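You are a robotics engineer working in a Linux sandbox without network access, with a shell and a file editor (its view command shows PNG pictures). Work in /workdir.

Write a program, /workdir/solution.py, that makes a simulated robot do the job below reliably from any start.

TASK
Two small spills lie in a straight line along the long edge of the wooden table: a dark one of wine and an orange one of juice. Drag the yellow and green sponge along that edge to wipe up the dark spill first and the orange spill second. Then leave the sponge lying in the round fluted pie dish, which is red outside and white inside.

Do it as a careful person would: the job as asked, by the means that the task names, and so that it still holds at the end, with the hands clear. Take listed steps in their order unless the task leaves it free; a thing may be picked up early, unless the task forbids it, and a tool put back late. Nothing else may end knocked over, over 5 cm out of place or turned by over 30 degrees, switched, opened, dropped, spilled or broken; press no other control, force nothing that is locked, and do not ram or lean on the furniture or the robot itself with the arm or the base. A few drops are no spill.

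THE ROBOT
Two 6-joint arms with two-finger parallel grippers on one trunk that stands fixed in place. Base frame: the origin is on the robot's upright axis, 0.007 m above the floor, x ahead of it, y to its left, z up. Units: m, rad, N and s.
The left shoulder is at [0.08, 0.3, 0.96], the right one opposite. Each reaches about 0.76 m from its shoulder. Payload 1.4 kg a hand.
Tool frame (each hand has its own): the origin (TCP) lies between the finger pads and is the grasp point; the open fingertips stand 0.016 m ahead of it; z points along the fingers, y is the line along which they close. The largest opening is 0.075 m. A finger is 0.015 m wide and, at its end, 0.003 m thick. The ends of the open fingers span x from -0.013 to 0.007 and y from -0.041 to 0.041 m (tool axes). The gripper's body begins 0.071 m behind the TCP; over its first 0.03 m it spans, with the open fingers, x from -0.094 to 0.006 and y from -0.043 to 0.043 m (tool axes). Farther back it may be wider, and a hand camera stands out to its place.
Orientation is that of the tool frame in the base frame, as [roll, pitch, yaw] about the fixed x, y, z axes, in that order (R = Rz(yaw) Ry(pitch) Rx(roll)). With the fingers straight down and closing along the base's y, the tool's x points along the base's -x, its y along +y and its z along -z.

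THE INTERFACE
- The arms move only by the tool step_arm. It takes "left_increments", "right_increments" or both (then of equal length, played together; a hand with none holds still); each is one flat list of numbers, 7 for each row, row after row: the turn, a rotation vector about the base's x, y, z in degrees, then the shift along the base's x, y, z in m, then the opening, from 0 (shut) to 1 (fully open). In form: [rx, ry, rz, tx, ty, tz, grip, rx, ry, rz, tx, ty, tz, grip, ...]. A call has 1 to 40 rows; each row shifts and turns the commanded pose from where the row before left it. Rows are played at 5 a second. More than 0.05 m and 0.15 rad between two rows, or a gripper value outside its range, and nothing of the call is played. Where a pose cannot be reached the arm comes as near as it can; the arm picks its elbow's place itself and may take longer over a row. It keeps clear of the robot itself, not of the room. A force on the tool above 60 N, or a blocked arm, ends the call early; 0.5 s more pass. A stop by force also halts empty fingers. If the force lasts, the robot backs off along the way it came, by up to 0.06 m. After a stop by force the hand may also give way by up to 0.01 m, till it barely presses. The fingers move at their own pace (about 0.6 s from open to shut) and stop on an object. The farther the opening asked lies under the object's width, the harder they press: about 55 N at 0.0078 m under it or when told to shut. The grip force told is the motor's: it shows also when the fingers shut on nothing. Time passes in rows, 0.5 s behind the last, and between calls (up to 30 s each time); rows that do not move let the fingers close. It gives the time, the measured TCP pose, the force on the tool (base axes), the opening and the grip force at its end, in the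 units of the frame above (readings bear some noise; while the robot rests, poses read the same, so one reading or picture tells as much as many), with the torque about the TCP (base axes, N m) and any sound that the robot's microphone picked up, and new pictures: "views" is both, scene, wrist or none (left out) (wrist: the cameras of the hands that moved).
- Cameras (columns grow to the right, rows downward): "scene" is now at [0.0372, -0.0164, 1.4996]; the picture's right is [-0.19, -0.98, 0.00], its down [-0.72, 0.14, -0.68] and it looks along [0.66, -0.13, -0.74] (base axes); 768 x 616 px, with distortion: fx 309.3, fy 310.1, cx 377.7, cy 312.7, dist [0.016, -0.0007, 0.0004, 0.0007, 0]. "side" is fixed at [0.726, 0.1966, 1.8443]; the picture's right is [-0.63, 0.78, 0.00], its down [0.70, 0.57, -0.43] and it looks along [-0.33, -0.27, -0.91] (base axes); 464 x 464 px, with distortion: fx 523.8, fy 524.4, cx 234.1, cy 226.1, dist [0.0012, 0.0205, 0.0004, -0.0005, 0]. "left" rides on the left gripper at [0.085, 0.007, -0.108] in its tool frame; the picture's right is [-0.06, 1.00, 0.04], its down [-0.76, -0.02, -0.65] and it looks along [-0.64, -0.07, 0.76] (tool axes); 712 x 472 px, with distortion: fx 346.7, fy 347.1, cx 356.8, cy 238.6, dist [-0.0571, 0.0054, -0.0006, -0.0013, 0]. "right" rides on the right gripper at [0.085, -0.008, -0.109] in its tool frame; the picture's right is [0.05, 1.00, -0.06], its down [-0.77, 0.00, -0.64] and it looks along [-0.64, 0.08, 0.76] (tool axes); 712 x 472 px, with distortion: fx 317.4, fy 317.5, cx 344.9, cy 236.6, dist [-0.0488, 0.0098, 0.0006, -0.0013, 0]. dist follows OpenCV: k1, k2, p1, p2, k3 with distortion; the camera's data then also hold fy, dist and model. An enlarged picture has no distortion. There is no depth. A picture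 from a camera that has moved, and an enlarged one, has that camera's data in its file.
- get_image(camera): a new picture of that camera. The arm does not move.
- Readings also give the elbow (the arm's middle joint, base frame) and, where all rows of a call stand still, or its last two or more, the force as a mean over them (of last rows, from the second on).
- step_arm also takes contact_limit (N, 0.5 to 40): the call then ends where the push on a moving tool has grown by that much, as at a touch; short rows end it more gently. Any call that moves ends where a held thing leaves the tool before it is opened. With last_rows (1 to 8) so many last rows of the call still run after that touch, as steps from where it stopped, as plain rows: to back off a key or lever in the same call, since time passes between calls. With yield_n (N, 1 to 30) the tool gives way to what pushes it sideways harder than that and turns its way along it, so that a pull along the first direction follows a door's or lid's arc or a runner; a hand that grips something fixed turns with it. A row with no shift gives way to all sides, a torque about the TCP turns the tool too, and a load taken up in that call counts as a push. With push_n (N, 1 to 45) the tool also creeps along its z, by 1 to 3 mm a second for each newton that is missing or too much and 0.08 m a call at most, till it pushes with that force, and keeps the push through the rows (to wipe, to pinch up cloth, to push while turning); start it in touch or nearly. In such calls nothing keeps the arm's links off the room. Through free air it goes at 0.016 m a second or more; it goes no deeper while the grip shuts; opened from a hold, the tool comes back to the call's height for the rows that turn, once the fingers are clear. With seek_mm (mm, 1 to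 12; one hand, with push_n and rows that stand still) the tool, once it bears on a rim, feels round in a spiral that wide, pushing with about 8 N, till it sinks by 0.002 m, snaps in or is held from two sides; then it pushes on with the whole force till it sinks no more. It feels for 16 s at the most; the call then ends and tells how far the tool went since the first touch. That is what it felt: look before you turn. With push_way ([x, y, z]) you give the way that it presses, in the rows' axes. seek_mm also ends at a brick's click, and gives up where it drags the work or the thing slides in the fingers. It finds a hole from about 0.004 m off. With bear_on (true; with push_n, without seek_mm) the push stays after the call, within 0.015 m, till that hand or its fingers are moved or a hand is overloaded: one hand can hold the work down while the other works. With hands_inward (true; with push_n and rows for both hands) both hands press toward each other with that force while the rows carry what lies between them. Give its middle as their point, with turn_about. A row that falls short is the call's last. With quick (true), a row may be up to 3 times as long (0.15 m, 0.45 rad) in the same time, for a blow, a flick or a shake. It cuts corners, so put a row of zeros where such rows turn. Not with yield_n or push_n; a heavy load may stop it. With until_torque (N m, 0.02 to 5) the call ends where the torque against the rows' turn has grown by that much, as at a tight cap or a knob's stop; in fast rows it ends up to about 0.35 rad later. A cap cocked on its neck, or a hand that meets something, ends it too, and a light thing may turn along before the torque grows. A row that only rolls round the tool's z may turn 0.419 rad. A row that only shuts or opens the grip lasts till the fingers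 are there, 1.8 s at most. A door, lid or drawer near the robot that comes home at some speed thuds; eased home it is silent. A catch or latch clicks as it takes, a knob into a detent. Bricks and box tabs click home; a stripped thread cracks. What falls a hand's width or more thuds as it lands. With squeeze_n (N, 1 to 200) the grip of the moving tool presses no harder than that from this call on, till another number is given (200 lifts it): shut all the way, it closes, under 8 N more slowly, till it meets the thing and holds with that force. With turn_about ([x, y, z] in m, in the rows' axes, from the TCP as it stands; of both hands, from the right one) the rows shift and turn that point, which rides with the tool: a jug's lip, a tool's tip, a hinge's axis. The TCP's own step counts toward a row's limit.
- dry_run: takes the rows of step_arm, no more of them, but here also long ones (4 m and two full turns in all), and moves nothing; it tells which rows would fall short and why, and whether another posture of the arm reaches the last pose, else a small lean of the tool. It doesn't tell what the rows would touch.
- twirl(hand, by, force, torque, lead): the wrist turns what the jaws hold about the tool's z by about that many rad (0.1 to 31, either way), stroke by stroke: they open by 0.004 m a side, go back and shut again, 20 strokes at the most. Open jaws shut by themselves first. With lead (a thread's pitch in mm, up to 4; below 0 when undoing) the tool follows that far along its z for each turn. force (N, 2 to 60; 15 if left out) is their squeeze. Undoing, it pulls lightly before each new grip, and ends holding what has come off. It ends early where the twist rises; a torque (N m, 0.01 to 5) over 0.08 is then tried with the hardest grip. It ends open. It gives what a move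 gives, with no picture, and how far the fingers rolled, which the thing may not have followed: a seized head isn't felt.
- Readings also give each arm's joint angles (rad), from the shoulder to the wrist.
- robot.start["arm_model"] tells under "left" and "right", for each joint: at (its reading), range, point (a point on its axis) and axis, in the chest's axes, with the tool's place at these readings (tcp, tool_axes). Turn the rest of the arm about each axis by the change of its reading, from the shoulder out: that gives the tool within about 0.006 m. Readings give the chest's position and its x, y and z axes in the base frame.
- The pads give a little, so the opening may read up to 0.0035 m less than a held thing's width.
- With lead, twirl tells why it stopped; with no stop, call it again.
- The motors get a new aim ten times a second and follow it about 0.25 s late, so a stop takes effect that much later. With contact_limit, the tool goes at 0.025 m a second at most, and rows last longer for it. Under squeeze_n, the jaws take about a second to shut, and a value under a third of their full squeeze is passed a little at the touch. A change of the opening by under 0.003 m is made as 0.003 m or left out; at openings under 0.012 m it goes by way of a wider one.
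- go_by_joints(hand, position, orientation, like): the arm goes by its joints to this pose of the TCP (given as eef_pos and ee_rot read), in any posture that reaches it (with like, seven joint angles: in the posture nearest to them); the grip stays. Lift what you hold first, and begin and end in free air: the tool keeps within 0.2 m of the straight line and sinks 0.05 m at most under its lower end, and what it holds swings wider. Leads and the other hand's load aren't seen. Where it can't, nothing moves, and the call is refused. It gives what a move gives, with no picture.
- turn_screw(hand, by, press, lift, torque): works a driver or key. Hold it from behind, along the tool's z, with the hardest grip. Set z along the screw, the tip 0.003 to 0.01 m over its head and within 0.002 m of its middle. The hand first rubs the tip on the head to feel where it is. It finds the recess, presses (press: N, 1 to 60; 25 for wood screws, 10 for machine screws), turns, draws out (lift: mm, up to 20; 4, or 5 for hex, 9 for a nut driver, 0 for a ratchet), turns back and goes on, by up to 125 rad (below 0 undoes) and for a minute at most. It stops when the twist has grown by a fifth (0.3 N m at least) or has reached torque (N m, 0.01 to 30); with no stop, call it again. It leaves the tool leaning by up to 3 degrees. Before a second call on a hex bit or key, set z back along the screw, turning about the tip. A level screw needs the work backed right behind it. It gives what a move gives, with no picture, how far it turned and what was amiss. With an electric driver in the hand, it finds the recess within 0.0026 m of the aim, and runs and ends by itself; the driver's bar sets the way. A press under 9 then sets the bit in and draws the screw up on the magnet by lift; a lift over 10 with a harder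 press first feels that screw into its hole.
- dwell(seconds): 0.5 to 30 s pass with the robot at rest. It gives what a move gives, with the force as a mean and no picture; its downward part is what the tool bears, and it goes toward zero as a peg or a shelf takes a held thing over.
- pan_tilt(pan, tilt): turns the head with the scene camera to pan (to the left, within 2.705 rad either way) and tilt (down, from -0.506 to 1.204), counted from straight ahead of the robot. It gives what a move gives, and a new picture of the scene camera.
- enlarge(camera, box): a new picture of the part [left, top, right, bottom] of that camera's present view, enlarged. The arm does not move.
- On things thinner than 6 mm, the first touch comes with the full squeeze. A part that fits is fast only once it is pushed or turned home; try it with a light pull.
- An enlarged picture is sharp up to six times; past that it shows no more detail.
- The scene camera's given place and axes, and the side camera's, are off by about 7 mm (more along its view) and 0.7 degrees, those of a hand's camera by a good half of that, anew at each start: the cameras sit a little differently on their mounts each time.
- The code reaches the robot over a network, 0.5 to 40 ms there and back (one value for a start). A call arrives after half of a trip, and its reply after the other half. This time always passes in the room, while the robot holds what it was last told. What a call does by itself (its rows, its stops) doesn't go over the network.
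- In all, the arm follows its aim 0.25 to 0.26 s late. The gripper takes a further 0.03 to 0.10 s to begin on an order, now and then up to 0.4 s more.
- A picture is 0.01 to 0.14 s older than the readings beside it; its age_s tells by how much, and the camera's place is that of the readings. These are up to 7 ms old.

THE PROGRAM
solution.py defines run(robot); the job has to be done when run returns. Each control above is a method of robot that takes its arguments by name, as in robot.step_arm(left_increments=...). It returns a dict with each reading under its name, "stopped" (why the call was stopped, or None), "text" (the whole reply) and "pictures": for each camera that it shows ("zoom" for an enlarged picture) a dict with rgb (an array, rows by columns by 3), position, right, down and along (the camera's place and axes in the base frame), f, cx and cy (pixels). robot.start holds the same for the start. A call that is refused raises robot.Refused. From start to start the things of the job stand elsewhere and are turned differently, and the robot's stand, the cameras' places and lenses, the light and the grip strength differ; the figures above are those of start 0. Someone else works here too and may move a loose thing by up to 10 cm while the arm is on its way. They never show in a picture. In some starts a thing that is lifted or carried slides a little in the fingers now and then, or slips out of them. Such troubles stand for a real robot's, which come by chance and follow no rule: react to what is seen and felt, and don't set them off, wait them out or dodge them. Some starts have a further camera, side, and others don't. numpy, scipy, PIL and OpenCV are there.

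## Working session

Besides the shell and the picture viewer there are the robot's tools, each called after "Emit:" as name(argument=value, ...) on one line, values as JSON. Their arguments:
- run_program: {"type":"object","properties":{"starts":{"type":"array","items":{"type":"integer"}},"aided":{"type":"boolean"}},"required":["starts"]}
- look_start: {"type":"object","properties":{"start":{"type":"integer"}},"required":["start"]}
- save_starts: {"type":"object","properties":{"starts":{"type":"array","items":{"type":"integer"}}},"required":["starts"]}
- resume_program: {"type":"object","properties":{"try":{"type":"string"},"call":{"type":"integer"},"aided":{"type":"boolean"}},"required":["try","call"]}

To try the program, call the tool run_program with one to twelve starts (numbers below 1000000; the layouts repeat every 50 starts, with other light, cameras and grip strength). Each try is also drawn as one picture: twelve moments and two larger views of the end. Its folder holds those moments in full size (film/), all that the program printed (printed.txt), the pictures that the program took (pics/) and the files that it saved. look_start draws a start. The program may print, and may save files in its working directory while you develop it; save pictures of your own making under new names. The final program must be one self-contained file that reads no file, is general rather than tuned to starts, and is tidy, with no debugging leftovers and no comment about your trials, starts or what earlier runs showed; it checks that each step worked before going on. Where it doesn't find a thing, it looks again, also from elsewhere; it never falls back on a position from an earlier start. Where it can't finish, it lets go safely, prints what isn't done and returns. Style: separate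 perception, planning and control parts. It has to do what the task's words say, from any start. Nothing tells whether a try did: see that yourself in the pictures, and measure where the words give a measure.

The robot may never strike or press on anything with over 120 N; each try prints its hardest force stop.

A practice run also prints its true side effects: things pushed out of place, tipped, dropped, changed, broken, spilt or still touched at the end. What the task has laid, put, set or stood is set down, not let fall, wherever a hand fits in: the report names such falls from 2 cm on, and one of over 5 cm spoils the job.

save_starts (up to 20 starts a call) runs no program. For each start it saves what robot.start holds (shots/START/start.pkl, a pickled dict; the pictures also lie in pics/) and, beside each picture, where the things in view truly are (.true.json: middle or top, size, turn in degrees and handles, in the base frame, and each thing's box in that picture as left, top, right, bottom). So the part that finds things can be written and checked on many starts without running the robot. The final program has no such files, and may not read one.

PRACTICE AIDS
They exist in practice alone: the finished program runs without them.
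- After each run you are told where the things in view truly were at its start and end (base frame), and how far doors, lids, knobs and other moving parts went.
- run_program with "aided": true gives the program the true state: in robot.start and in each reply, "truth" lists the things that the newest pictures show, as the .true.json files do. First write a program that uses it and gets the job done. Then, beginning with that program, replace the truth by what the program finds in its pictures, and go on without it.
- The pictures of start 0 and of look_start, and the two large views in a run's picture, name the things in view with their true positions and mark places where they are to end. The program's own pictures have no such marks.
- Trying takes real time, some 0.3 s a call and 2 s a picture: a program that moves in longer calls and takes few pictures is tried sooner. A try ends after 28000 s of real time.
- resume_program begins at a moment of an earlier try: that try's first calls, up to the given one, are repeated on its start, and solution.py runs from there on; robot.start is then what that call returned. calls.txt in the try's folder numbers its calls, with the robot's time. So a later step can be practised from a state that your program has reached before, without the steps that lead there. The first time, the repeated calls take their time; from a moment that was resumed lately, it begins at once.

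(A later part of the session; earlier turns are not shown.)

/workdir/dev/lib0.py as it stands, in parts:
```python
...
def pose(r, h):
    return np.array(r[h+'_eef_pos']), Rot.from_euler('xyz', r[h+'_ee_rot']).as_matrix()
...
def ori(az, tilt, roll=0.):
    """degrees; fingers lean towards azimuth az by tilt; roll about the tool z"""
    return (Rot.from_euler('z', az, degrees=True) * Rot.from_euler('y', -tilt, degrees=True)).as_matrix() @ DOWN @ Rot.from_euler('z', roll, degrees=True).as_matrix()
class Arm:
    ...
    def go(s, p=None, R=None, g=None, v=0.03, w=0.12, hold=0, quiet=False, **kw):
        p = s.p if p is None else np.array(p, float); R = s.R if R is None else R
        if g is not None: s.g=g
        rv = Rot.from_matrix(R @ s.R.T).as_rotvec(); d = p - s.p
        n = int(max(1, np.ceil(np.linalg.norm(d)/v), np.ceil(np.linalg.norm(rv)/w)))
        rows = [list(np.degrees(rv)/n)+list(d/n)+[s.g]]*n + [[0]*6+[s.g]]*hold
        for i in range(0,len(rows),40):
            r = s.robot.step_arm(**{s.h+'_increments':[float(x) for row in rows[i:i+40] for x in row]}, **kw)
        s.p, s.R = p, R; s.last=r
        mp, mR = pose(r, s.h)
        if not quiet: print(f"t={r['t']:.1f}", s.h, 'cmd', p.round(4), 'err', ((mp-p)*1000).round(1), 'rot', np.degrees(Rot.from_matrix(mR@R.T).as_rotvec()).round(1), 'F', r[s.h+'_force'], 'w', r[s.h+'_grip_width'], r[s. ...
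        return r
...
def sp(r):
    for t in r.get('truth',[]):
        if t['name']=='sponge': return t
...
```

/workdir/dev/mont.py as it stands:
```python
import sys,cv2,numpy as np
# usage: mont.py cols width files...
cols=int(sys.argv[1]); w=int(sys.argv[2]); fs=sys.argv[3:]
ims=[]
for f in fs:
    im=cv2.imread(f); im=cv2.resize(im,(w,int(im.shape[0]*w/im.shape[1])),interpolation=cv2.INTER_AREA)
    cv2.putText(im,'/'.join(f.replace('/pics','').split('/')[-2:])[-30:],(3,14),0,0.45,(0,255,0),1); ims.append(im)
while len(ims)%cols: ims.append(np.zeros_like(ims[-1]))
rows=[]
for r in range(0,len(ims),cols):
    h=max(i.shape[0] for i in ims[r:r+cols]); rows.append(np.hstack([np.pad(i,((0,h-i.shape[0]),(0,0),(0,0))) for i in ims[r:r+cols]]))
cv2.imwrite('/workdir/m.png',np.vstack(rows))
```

```bash
cd /workdir; head -24 runs/004_start23/printed.txt | sed 's/ q \[.*\]//' ; P=runs/004_start23/pics; python3 dev/mont.py 4 450 $(ls $P/*.png | tail -n +5)
```

```text
t=1.6 left cmd [0.28 0.3  1.02] err [ 0.3 -0.2 -4.3] rot [ 0.   0.7 -0. ] F [-2.6, -1.5, -4.5] w 0.0749 0.0 None
t=3.3 left cmd [0.237 0.462 1.03 ] err [-1.5  0.3 -1. ] rot [0.3 0.2 0. ] F [0.4, -1.2, -0.6] w 0.0749 0.0 None
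t=4.9 right cmd [ 0.36 -0.38  1.02] err [-0.8 -1.6 -5.4] rot [-0.4  0.9  0.2] F [-2.6, -0.4, -3.6] w 0.0749 0.2 None
t=7.2 right cmd [ 0.42 -0.15  1.08] err [-2.1 -1.8 -1.2] rot [-0.2  0.6  0.4] F [1.6, -0.6, 1.1] w 0.0749 0.1 None
t=8.7 right cmd [ 0.5011 -0.0795  0.992 ] err [-3.  -3.8  0.4] rot [-0.2  0.4  0.2] F [-5.2, -2.3, -2.0] w 0.0749 0.1 None
t=9.5 right cmd [ 0.5011 -0.0795  0.962 ] err [1.2 0.8 7. ] rot [ 0.3 -0.6  0.3] F [4.3, 1.6, 2.7] w 0.0749 0.1 None
t=10.8 right cmd [ 0.5011 -0.0795  0.928 ] err [0.1 0.6 7.4] rot [ 0.3 -0.6  0.3] F [1.3, -0.1, 3.0] w 0.0749 0.1 None
    {'name': 'sponge', 'centre': [0.51, -0.075, 0.922], 'corners': [[0.457, -0.069, 0.922], [0.484, -0.122, 0.908], [0.564, -0.081, 0.908], [0.536, -0.028, 0.908]], 'top_z': 0.937}
t=12.4 right cmd [ 0.5011 -0.0795  0.928 ] err [1.6 1.2 7.6] rot [ 0.7 -1.   0.3] F [0.3, -0.1, -0.1] w 0.0509 2.6 stopped in row 2 (right hand): the held thing left the tool; the commanded pose is now the measured one
t=13.6 right cmd [ 0.5011 -0.0795  0.928 ] err [2.1 1.3 7.9] rot [ 0.8 -1.1  0.3] F [-1.2, -1.0, -0.7] w 0.0452 3.4 stopped in row 1 (right hand): the held thing left the tool; the commanded pose is now the measured one
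t=14.2 right cmd [ 0.5011 -0.0795  0.928 ] err [2.3 1.4 8.3] rot [ 0.8 -1.2  0.2] F [1.6, 0.4, 1.2] w 0.0365 5.1 stopped in row 1 (right hand): the held thing left the tool; the commanded pose is now the measured one
    {'name': 'sponge', 'centre': [0.51, -0.071, 0.922], 'corners': [[0.457, -0.062, 0.911], [0.486, -0.119, 0.911], [0.563, -0.079, 0.909], [0.535, -0.024, 0.909]], 'top_z': 0.939}
t=15.2 right cmd [ 0.5011 -0.0795  0.982 ] err [2.3 1.2 1.8] rot [ 0.4 -0.3  0.2] F [-3.2, -2.1, -3.2] w 0.0361 4.8 None
    {'name': 'sponge', 'centre': [0.511, -0.07, 0.966], 'corners': [[0.458, -0.061, 0.955], [0.488, -0.118, 0.956], [0.564, -0.079, 0.954], [0.535, -0.023, 0.953]], 'top_z': 0.985}
t=16.8 right cmd [ 0.39  -0.07   0.962] err [2.2 2.1 4.6] rot [ 0.4 -0.7  0.5] F [-1.5, -1.7, -1.5] w 0.0361 4.2 None
t=18.5 right cmd [ 0.39  -0.07   0.937] err [ 0.8  1.8 10.8] rot [ 0.7 -1.1  0.5] F [1.0, 0.0, 2.0] w 0.0361 5.0 None
t=19.8 right cmd [ 0.39  -0.07   0.932] err [ 2.5  2.1 13.2] rot [ 0.9 -1.4  0.5] F [0.5, -1.1, 1.8] w 0.0361 4.2 None
t=21.2 right cmd [ 0.39  -0.07   0.927] err [ 2.9  3.4 13.6] rot [ 1.1 -1.6  0.6] F [0.4, 0.1, 2.1] w 0.0361 4.8 None
t=22.5 right cmd [ 0.39  -0.07   0.922] err [ 4.2  3.9 16.2] rot [ 1.4 -2.1  0.4] F [0.6, 0.6, 3.5] w 0.0361 4.6 None
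t=23.9 right cmd [ 0.39  -0.07   0.917] err [ 5.1  4.5 19.2] rot [ 1.6 -2.4  0.4] F [-1.4, -0.8, 6.1] w 0.0365 5.1 None
t=25.2 right cmd [ 0.39  -0.07   0.912] err [ 5.8  5.1 22.5] rot [ 1.9 -2.7  0.5] F [-1.2, -0.4, 4.5] w 0.0365 5.0 None
    {'name': 'sponge', 'centre': [0.401, -0.058, 0.922], 'corners': [[0.349, -0.043, 0.911], [0.372, -0.103, 0.911], [0.453, -0.072, 0.909], [0.431, -0.014, 0.922]], 'top_z': 0.939}
t=28.0 right cmd [0.405 0.09  0.912] err [12.6 -8.  25.9] rot [ 0.4 -4.  -0.9] F [-4.9, -10.2, 0.8] w 0.0365 5.4 None
    {'name': 'sponge', 'centre': [0.426, 0.086, 0.922], 'corners': [[0.375, 0.1, 0.908], [0.397, 0.041, 0.913], [0.478, 0.068, 0.912], [0.459, 0.128, 0.933]], 'top_z': 0.94}
```

View /workdir/m.png

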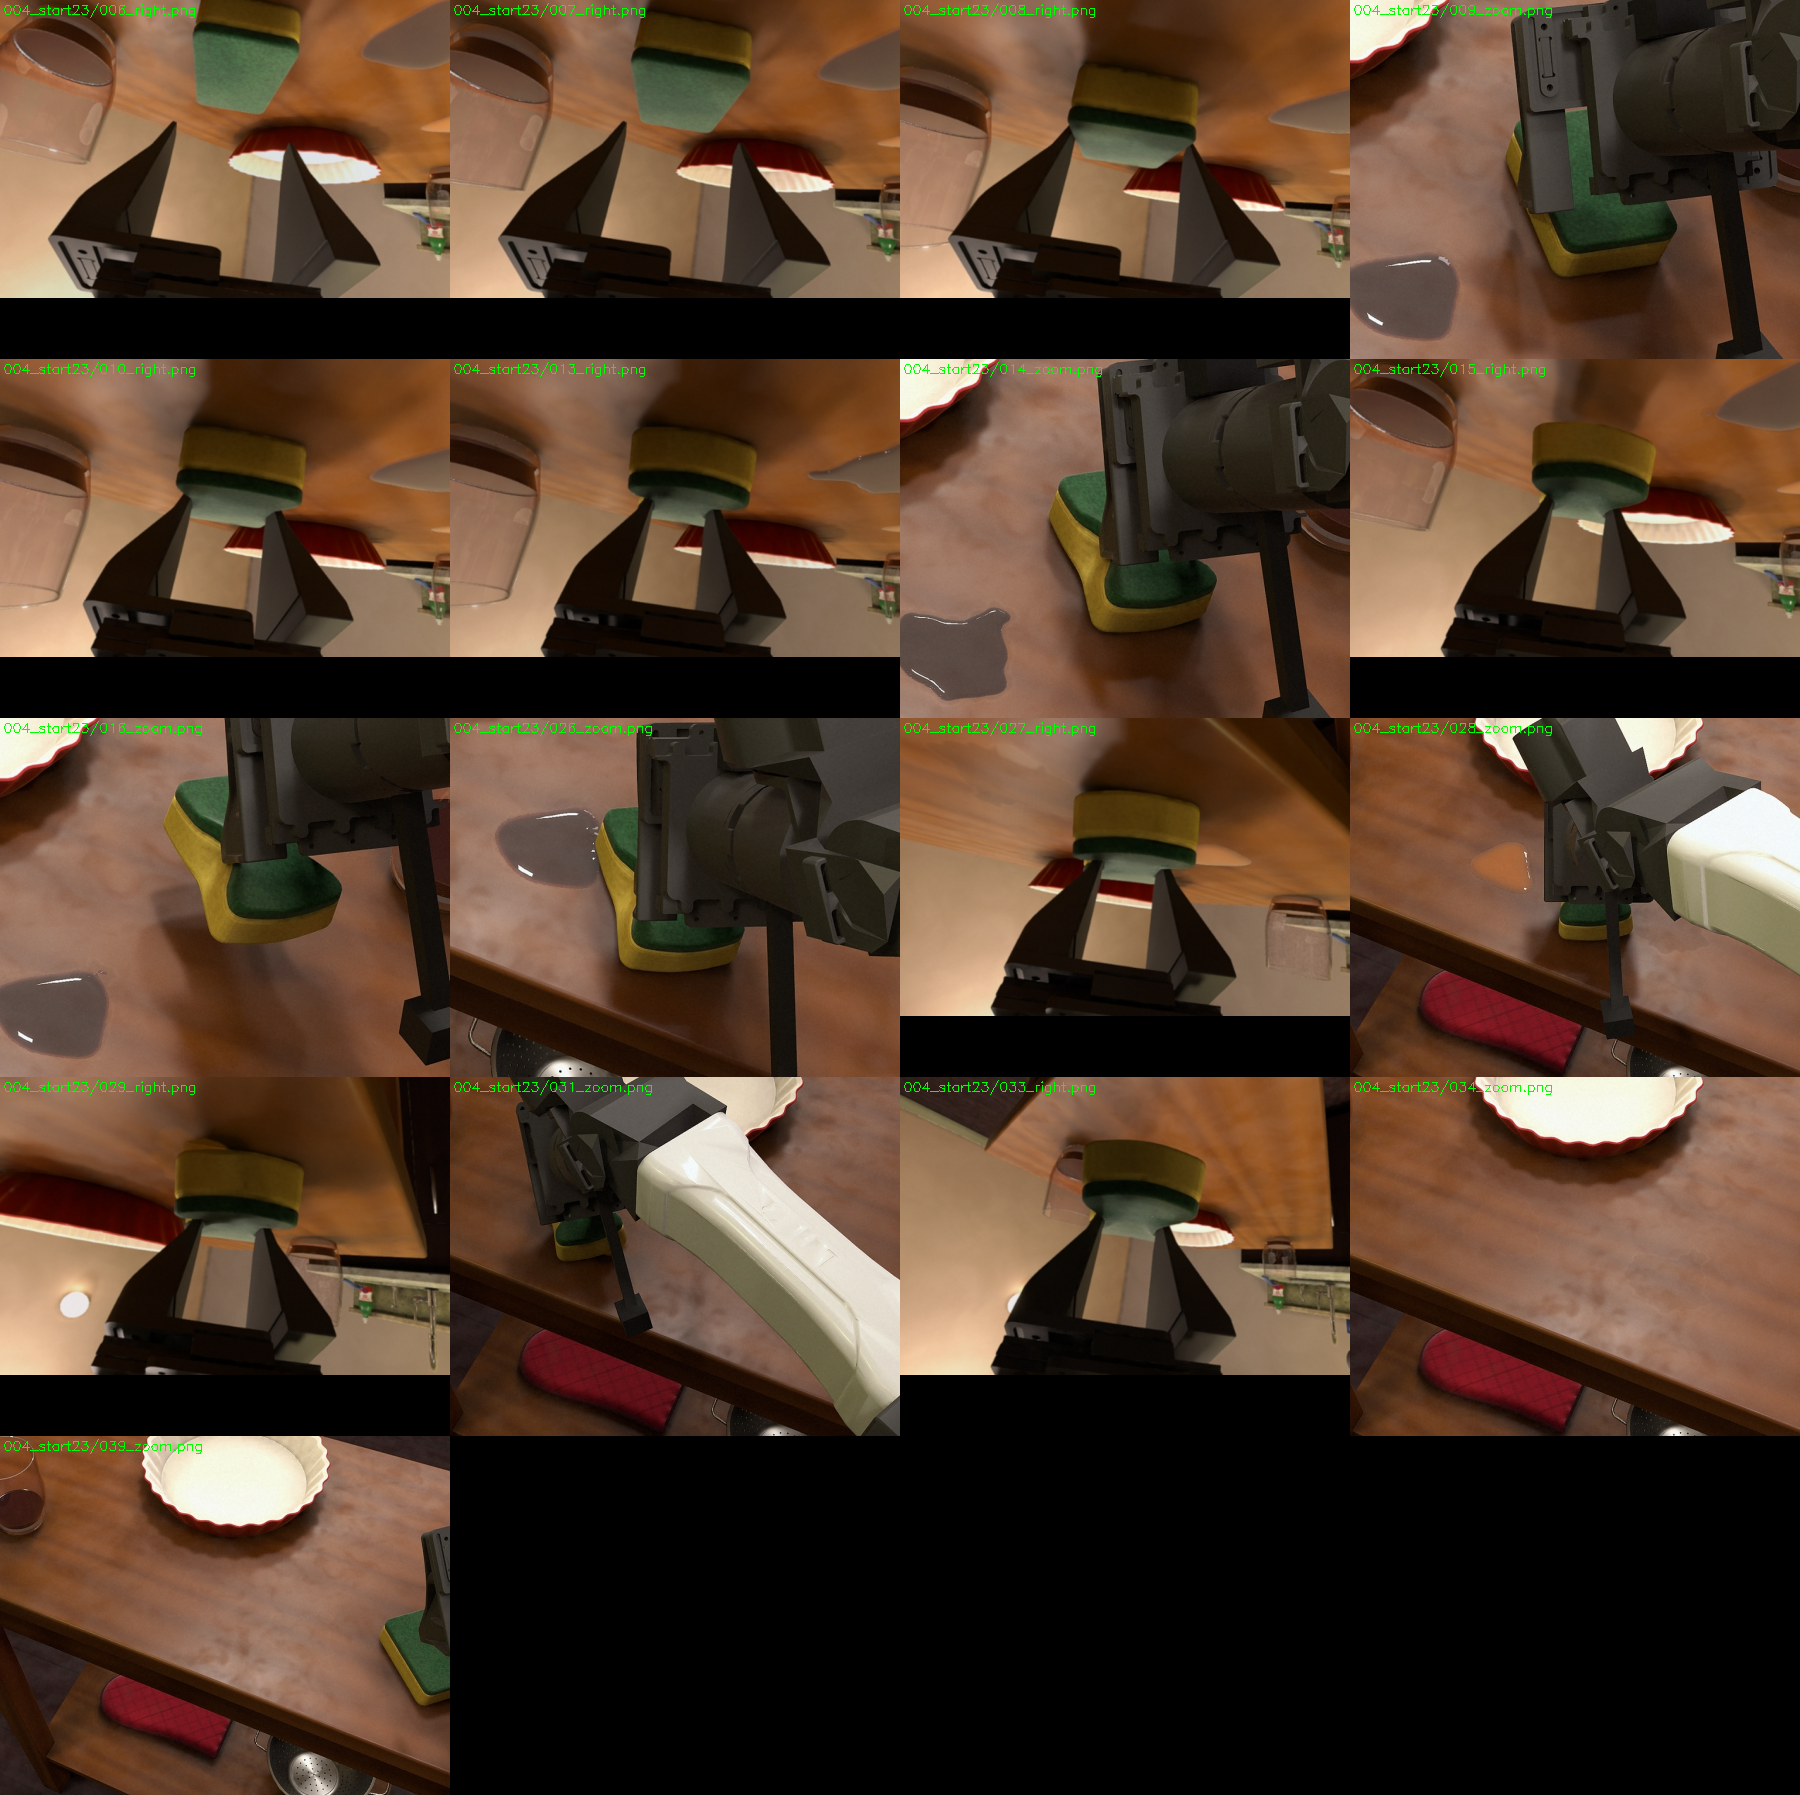

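```bash
cd /workdir; cat >> dev/lib0.py <<'EOF'
def sps(s):
    c=np.array(s['corners']);e=[c[1]-c[0],c[2]-c[1]];L=[np.linalg.norm(x[:2]) for x in e];k=int(np.argmax(L))
    return np.array(s['centre']), (np.degrees(np.arctan2(e[k][1],e[k][0]))+60)%180-60
def zoom(robot, X, half=0.13, cam='scene'):
    p=robot.start['pictures'][cam]; d=np.array(X)-p['position']; z=d@p['along']
    u=p['cx']+p['f']*(d@p['right'])/z; v=p['cy']+p['f']*(d@p['down'])/z; h=half*p['f']/z
    H,W=p['rgb'].shape[:2]
    r=robot.enlarge(camera=cam,box=[int(max(0,u-h)),int(max(0,v-h*.8)),int(min(W,u+h)),int(min(H,v+h*.8))]); s=sp(r)
    if s: print('    sponge',*sps(s),s['top_z'],[c[2] for c in s['corners']]); return sps(s)
class Arm2(Arm):
    def to(s,p=None,R=None,**kw):
        p0,R0=s.p,s.R
        s.p,s.R=pose(s.last,s.h)
        return s.go(p0 if p is None else p,R0 if R is None else R,**kw)
EOF
sed -i "s/ 'q', r\[s.h+'_joint angles'\],//" dev/lib0.py
cat dev/lib0.py > solution.py; cat >> solution.py <<'EOF'
def run(robot):
    L=Arm2(robot,'left'); R=Arm2(robot,'right')
    c,yaw=sps(sp(robot.start)); zt=c[2]-0.0165
    L.go([0.28,0.3,1.02],quiet=True); L.go([0.237,0.462,1.03],quiet=True)
    R.go([0.3,-0.3,1.02],ori(0,15),quiet=True)
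    az=np.degrees(np.arctan2(c[1]+0.3,c[0]-0.06))
    O=ori(az,55,-90)
    R.go([0.5,-0.12,1.12],O)
    top=np.array([c[0],c[1],zt+0.031])-0.014*O[:,2]
    R.to(top+[0,0,0.1],O); R.to(top+[0,0,0.02],O,views='wrist')
    R.to(top+[0,0,0.0],O,v=0.01,views='wrist')
    R.go(top+[0,0,-0.01],O,v=0.01)
    R.go(top+[0,0,-0.02],O,v=0.01)
    R.go(top+[0,0,-0.03],O,v=0.01,views='wrist'); zoom(robot,c); zoom(robot,c,cam='side')
    R.go(R.p+[-0.05,0,0],O,v=0.01,views='wrist'); zoom(robot,c,cam='side')
    R.go(R.p+[-0.10,0,0],O,v=0.01,views='wrist'); zoom(robot,R.p,cam='side')
    R.go(R.p,ori(az+30,55,-90),w=0.05,views='wrist'); zoom(robot,R.p,cam='side')
    R.go(R.p+[0,0.08,0],v=0.01,views='wrist'); zoom(robot,R.p,cam='side')
    R.go(R.p+[0,0,0.1],v=0.02,views='wrist'); zoom(robot,R.p-[0,0,0.1],cam='side')
EOF
```

```text
(no output)
```

Emit:
run_program(starts=[26,4], aided=true)

```text
start 26: the program ran to its end; ended at 27 s after 22 calls; force stops 0; side effects: sponge tipped; sponge was laid on the spill, not wiped over it; picture: runs/005_start26/film.png
truly, at the start (base frame, m): sponge middle [0.717, -0.109, 0.924]; pie dish middle [0.681, 0.124, 0.93], turned 60.0 degrees; wine glass middle [0.611, 0.356, 0.96], turned 53.0 degrees; wine glass middle [0.697, -0.265, 0.96], turned 94.0 degrees
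truly, at the end (base frame, m): sponge middle [0.613, -0.054, 0.924]; pie dish middle [0.681, 0.124, 0.93], turned 60.0 degrees; wine glass middle [0.697, -0.265, 0.96], turned 94.0 degrees; wine glass middle [0.611, 0.356, 0.96], turned 53.0 degrees
t=8.5 right cmd [ 0.5  -0.12  1.12] err [-2.8 -3.3 -0.4] rot [-0.2  0.4 -0.7] F [-3.5, -2.7, -2.7] w 0.0751 0.0 None
t=10.8 right cmd [ 0.706  -0.1122  1.0465] err [1.4 4.8 4.5] rot [ 0.4 -0.8  0.5] F [-14.2, -4.6, -4.2] w 0.0751 0.0 None
t=11.9 right cmd [ 0.706  -0.1122  0.9665] err [ 5.9  3.1 11.6] rot [ 0.5 -2.4  0.3] F [7.5, 3.9, 3.7] w 0.0748 0.1 None
t=13.3 right cmd [ 0.706  -0.1122  0.9465] err [ 7.2  2.7 26.4] rot [ 0.8 -3.7  0.1] F [1.7, 2.3, 5.5] w 0.0745 0.1 None
t=14.2 right cmd [ 0.706  -0.1122  0.9365] err [ 7.2  2.8 35.9] rot [ 1.2 -4.7  0.1] F [4.2, 2.7, 5.9] w 0.0745 0.0 None
t=15.1 right cmd [ 0.706  -0.1122  0.9265] err [ 8.6  3.3 45.2] rot [ 1.4 -5.4  0.1] F [-1.2, 1.5, 7.6] w 0.0745 0.0 None
t=16.0 right cmd [ 0.706  -0.1122  0.9165] err [ 9.8  3.6 54.8] rot [ 1.6 -6.3  0. ] F [-1.7, 0.3, 8.8] w 0.0745 0.1 None
    sponge [ 0.723 -0.108  0.923] 44.555855566888056 0.941 [0.913, 0.913, 0.936, 0.911]
    sponge [ 0.723 -0.108  0.923] 44.555855566888056 0.941 [0.913, 0.913, 0.936, 0.911]
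t=17.8 right cmd [ 0.656  -0.1122  0.9165] err [21.   4.9 51.8] rot [ 2.6 -8.8  0.9] F [6.1, 2.0, 4.9] w 0.0745 0.1 None
    sponge [ 0.698 -0.102  0.939] 66.25050550713323 0.985 [0.917, 0.932, 0.97, 0.944]
t=20.3 right cmd [ 0.556  -0.1122  0.9165] err [22.  -0.4 33.1] rot [ 3.  -6.8 -0.8] F [8.2, 2.4, 1.7] w 0.0745 0.0 None
    sponge [ 0.609 -0.086  0.926] 89.3634064240365 0.944 [0.915, 0.916, 0.937, 0.937]
t=23.1 right cmd [ 0.556  -0.1122  0.9165] err [17.7  2.5 33.6] rot [ 0.2 -7.8 -0.1] F [-0.9, 0.9, 2.3] w 0.0745 0.1 None
    sponge [ 0.612 -0.082  0.926] 89.3634064240365 0.945 [0.916, 0.917, 0.937, 0.936]
t=25.2 right cmd [ 0.556  -0.0322  0.9165] err [ 19.1 -44.6  31.6] rot [-4.3 -4.9 -8.2] F [-12.7, -12.9, 11.8] w 0.0748 0.1 None
    sponge [ 0.618 -0.067  0.927] 78.43986920578223 0.945 [0.917, 0.937, 0.936, 0.916]
t=27.0 right cmd [ 0.556  -0.0322  1.0165] err [ -3.9  -9.4 -23.6] rot [-2.7  2.6 -0.5] F [-1.9, -1.3, -2.8] w 0.0751 0.0 None
    sponge [ 0.613 -0.054  0.924] 60.57254359681025 0.94 [0.937, 0.923, 0.937, 0.937]

start 4: the program ran to its end; ended at 28 s after 22 calls; force stops 0; side effects: sponge was laid on the spill, not wiped over it; picture: runs/005_start4/film.png
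truly, at the start (base frame, m): sponge middle [0.732, -0.092, 0.913]; pie dish middle [0.627, 0.155, 0.918], turned -154.0 degrees; wine glass middle [0.478, 0.387, 0.95], turned 97.0 degrees; wine glass middle [0.602, -0.259, 0.95], turned 42.0 degrees
truly, at the end (base frame, m): sponge middle [0.748, -0.104, 0.913]; pie dish middle [0.627, 0.155, 0.918], turned -154.0 degrees; wine glass middle [0.602, -0.259, 0.95], turned 42.0 degrees; wine glass middle [0.478, 0.387, 0.95], turned 97.0 degrees
t=9.0 right cmd [ 0.5  -0.12  1.12] err [-0.9 -1.2 -1.6] rot [-0.5  0.2 -0.3] F [-3.4, -3.4, -2.8] w 0.0751 0.1 None
t=11.2 right cmd [ 0.721  -0.0954  1.0355] err [-9.2 -1.2  4.3] rot [ 0.1 -0.1 -0. ] F [-4.3, -2.4, -1.4] w 0.0751 0.0 None
t=12.3 right cmd [ 0.721  -0.0954  0.9555] err [ 7.4  2.2 20.6] rot [ 1.  -3.5  0.1] F [11.0, 4.8, 5.3] w 0.0747 0.0 None
t=13.9 right cmd [ 0.721  -0.0954  0.9355] err [ 6.3  2.  33.9] rot [ 1.  -4.3 -0.2] F [6.0, 1.5, 7.4] w 0.0747 0.2 None
t=14.8 right cmd [ 0.721  -0.0954  0.9255] err [ 7.6  1.7 42.3] rot [ 1.3 -5.3 -0.4] F [2.2, 1.7, 8.1] w 0.0747 0.1 None
t=15.8 right cmd [ 0.721  -0.0954  0.9155] err [ 9.6  2.1 50.8] rot [ 1.5 -6.3 -0.6] F [-2.8, -0.2, 9.1] w 0.0747 0.1 None
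t=16.7 right cmd [ 0.721  -0.0954  0.9055] err [10.8  3.1 60.3] rot [ 1.8 -7.3 -0.6] F [1.2, 1.0, 9.8] w 0.0747 0.0 None
    sponge [ 0.746 -0.088  0.912] -16.63880567042628 0.929 [0.903, 0.9, 0.926, 0.902]
    sponge [ 0.746 -0.088  0.912] -16.63880567042628 0.929 [0.903, 0.9, 0.926, 0.902]
t=18.6 right cmd [ 0.671  -0.0954  0.9055] err [22.2 -0.7 56.6] rot [ 2.1 -9.4 -0.8] F [5.1, 1.2, 7.3] w 0.0744 0.2 None
    sponge [ 0.718 -0.097  0.932] -34.38034472384489 0.984 [0.903, 0.951, 0.965, 0.912]
t=21.2 right cmd [ 0.571  -0.0954  0.9055] err [28.1  1.3 43.5] rot [ 3.7 -8.9 -1.3] F [10.8, 1.5, 2.4] w 0.0744 0.0 None
    sponge [ 0.748 -0.104  0.913] -40.46222749209333 0.929 [0.926, 0.926, 0.914, 0.9]
t=24.0 right cmd [ 0.571  -0.0954  0.9055] err [23.5  6.4 44.7] rot [  0.7 -10.6  -0.3] F [3.7, 1.4, 3.3] w 0.0747 0.0 None
    sponge [ 0.748 -0.104  0.913] -40.46222749209333 0.929 [0.926, 0.926, 0.914, 0.9]
t=26.2 right cmd [ 0.571  -0.0154  0.9055] err [ 27.5 -59.8  41.6] rot [ -6.3  -6.6 -11.1] F [-14.2, -16.2, 14.3] w 0.0751 0.0 None
    sponge [ 0.748 -0.104  0.913] -40.46222749209333 0.929 [0.926, 0.926, 0.914, 0.9]
t=27.8 right cmd [ 0.571  -0.0154  1.0055] err [ -6.4  -4.8 -27.6] rot [-3.5  3.  -0.2] F [-4.0, -2.6, -3.4] w 0.0751 0.1 None
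    sponge [ 0.748 -0.104  0.913] -40.46222749209333 0.929 [0.926, 0.926, 0.914, 0.9]
```

```bash
cd /workdir; sed -i 's/R.go(\[0.5,-0.12,1.12\],O)/R.go([0.5,-0.12,1.12],O,g=0)/' solution.py; sed -i "s/^def run(robot):/def run(robot):\n    import sys; sys.stdout=open('log.txt','w',buffering=1)/" solution.py; sed -i "s/,views='wrist'); zoom/); zoom/" solution.py
```

```text
(no output)
```

Emit:
run_program(starts=[26,4], aided=true)

```text
start 26: the program ran to its end; ended at 26 s after 22 calls; force stops 0; side effects: sponge was laid on the spill, not wiped over it; picture: runs/006_start26/film.png
truly, at the start (base frame, m): sponge middle [0.717, -0.109, 0.924]; pie dish middle [0.681, 0.124, 0.93], turned 60.0 degrees; wine glass middle [0.611, 0.356, 0.96], turned 53.0 degrees; wine glass middle [0.697, -0.265, 0.96], turned 94.0 degrees
truly, at the end (base frame, m): sponge middle [0.574, -0.038, 0.924]; pie dish middle [0.681, 0.124, 0.93], turned 60.0 degrees; wine glass middle [0.697, -0.265, 0.96], turned 94.0 degrees; wine glass middle [0.611, 0.356, 0.96], turned 53.0 degrees

start 4: the program ran to its end; ended at 27 s after 22 calls; force stops 0; side effects: sponge was laid on the spill, not wiped over it; picture: runs/006_start4/film.png
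truly, at the start (base frame, m): sponge middle [0.732, -0.092, 0.913]; pie dish middle [0.627, 0.155, 0.918], turned -154.0 degrees; wine glass middle [0.478, 0.387, 0.95], turned 97.0 degrees; wine glass middle [0.602, -0.259, 0.95], turned 42.0 degrees
truly, at the end (base frame, m): sponge middle [0.614, -0.071, 0.913]; pie dish middle [0.627, 0.155, 0.918], turned -154.0 degrees; wine glass middle [0.604, -0.261, 0.95], turned 41.0 degrees; wine glass middle [0.478, 0.387, 0.95], turned 97.0 degrees
```

```bash
cd /workdir; cat runs/006_start*/log.txt | sed 's/ w .*None//'; python3 dev/mont.py 5 320 runs/006_start26/pics/*zoom.png runs/006_start4/pics/*zoom.png
```

```text
t=8.5 right cmd [ 0.5  -0.12  1.12] err [-3.5 -2.1 -0.7] rot [-0.3  0.5 -0.3] F [-3.3, -3.1, -1.7]
t=10.6 right cmd [ 0.706  -0.1122  1.0465] err [2.8 3.8 6.6] rot [ 0.8 -1.5  0.4] F [-10.3, -3.7, -3.1]
t=11.8 right cmd [ 0.706  -0.1122  0.9665] err [  1.2   0.3 -11.4] rot [-0.6  1.3  0.2] F [14.4, 6.3, 1.3]
t=12.5 right cmd [ 0.706  -0.1122  0.9465] err [1.  0.2 5. ] rot [ 0.3 -0.6  0.1] F [7.0, 3.5, 1.4]
t=13.4 right cmd [ 0.706  -0.1122  0.9365] err [ 2.4  0.5 12.9] rot [ 0.6 -1.8 -0. ] F [9.9, 4.6, 1.6]
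t=14.3 right cmd [ 0.706  -0.1122  0.9265] err [ 4.   0.7 21.9] rot [ 0.9 -2.6 -0. ] F [-2.3, 0.1, 2.4]
t=15.2 right cmd [ 0.706  -0.1122  0.9165] err [ 4.8  1.3 30.5] rot [ 1.2 -3.2 -0. ] F [-3.6, -1.9, 3.1]
    sponge [ 0.721 -0.108  0.924] 43.21008939175391 0.942 [0.914, 0.913, 0.936, 0.925]
    sponge [ 0.721 -0.108  0.924] 43.21008939175391 0.942 [0.914, 0.913, 0.936, 0.925]
t=17.0 right cmd [ 0.656  -0.1122  0.9165] err [13.9 -3.2 30.8] rot [ 1.3 -4.9 -0.2] F [7.8, 2.8, 2.0]
    sponge [ 0.686 -0.116  0.925] 43.64680804622034 0.943 [0.936, 0.912, 0.915, 0.912]
t=19.5 right cmd [ 0.556  -0.1122  0.9165] err [13.1 -1.7 29.5] rot [ 1.5 -4.7 -0.5] F [3.3, -0.6, 1.9]
    sponge [ 0.585 -0.115  0.925] 44.10482628978892 0.944 [0.936, 0.912, 0.916, 0.912]
t=22.2 right cmd [ 0.556  -0.1122  0.9165] err [12.4 -0.5 29.9] rot [ 1.2 -5.4 -0.8] F [-0.1, 0.4, 0.7]
    sponge [ 0.581 -0.106  0.925] 65.13630342824813 0.942 [0.937, 0.913, 0.914, 0.937]
t=24.4 right cmd [ 0.556  -0.0322  0.9165] err [10.5 -8.9 30.8] rot [ 1.3 -4.4 -1.6] F [-3.4, -4.7, 2.2]
    sponge [ 0.58  -0.04   0.925] 69.962789830807 0.944 [0.914, 0.916, 0.911, 0.935]
t=26.1 right cmd [ 0.556  -0.0322  1.0165] err [ 1.5 -6.9 -3.8] rot [-0.5  0.4 -0.4] F [-1.3, -0.8, -4.5]
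    sponge [ 0.574 -0.038  0.924] 73.17859010995915 0.94 [0.911, 0.911, 0.911, 0.937]
t=9.0 right cmd [ 0.5  -0.12  1.12] err [-0.6 -2.  -0.7] rot [-0.2  0.4 -0.4] F [-6.3, -5.0, -5.4]
t=11.3 right cmd [ 0.721  -0.0954  1.0355] err [-7.7 -1.1  7.8] rot [ 0.1 -0.7 -0.1] F [-3.2, -1.9, 0.9]
t=12.4 right cmd [ 0.721  -0.0954  0.9555] err [ 0.4  2.2 -2.9] rot [-0.1  0.3  0.5] F [9.4, 4.0, 1.9]
t=13.6 right cmd [ 0.721  -0.0954  0.9355] err [ 3.2  2.7 12.5] rot [ 0.8 -2.2  0.1] F [-5.7, -3.2, 1.4]
t=14.5 right cmd [ 0.721  -0.0954  0.9255] err [ 5.2  3.5 21.8] rot [ 1.2 -3.4  0.2] F [4.6, 2.6, 3.6]
t=15.5 right cmd [ 0.721  -0.0954  0.9155] err [ 7.4  4.4 30.3] rot [ 1.6 -4.6  0.1] F [5.1, 2.6, 4.5]
t=16.4 right cmd [ 0.721  -0.0954  0.9055] err [ 8.7  4.4 38.9] rot [ 2.  -5.6 -0. ] F [8.6, 4.1, 4.8]
    sponge [ 0.739 -0.091  0.914] -18.03428556712987 0.935 [0.908, 0.901, 0.924, 0.901]
    sponge [ 0.739 -0.091  0.914] -18.03428556712987 0.935 [0.909, 0.901, 0.924, 0.901]
t=18.3 right cmd [ 0.671  -0.0954  0.9055] err [18.1  2.1 39.9] rot [ 2.3 -7.7 -0.1] F [11.8, 3.3, 2.1]
    sponge [ 0.708 -0.096  0.914] -15.42216131873868 0.933 [0.925, 0.903, 0.905, 0.925]
t=20.9 right cmd [ 0.571  -0.0954  0.9055] err [20.7  2.4 38.5] rot [ 2.7 -7.5 -0.6] F [8.2, 3.2, 1.8]
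    sponge [ 0.611 -0.096  0.914] -15.25511870305779 0.933 [0.925, 0.903, 0.905, 0.925]
t=23.6 right cmd [ 0.571  -0.0954  0.9055] err [18.8  4.  40.1] rot [ 2.2 -8.1 -0.4] F [3.0, 1.6, 1.6]
    sponge [ 0.606 -0.087  0.913] 5.02407525853954 0.931 [0.925, 0.926, 0.903, 0.901]
t=25.8 right cmd [ 0.571  -0.0154  0.9055] err [ 7.1  2.1 26.4] rot [ 1.7 -4.4  0.1] F [-5.6, -2.8, 2.4]
    sponge [ 0.598 -0.053  0.93 ] 12.094757077012105 0.972 [0.907, 0.931, 0.956, 0.928]
t=27.4 right cmd [ 0.571  -0.0154  1.0055] err [-0.  -1.3 -8.4] rot [-0.4  0.6  0.1] F [5.2, 1.9, -0.2]
    sponge [ 0.614 -0.071  0.913] 23.70264595096623 0.929 [0.926, 0.914, 0.926, 0.914]
```

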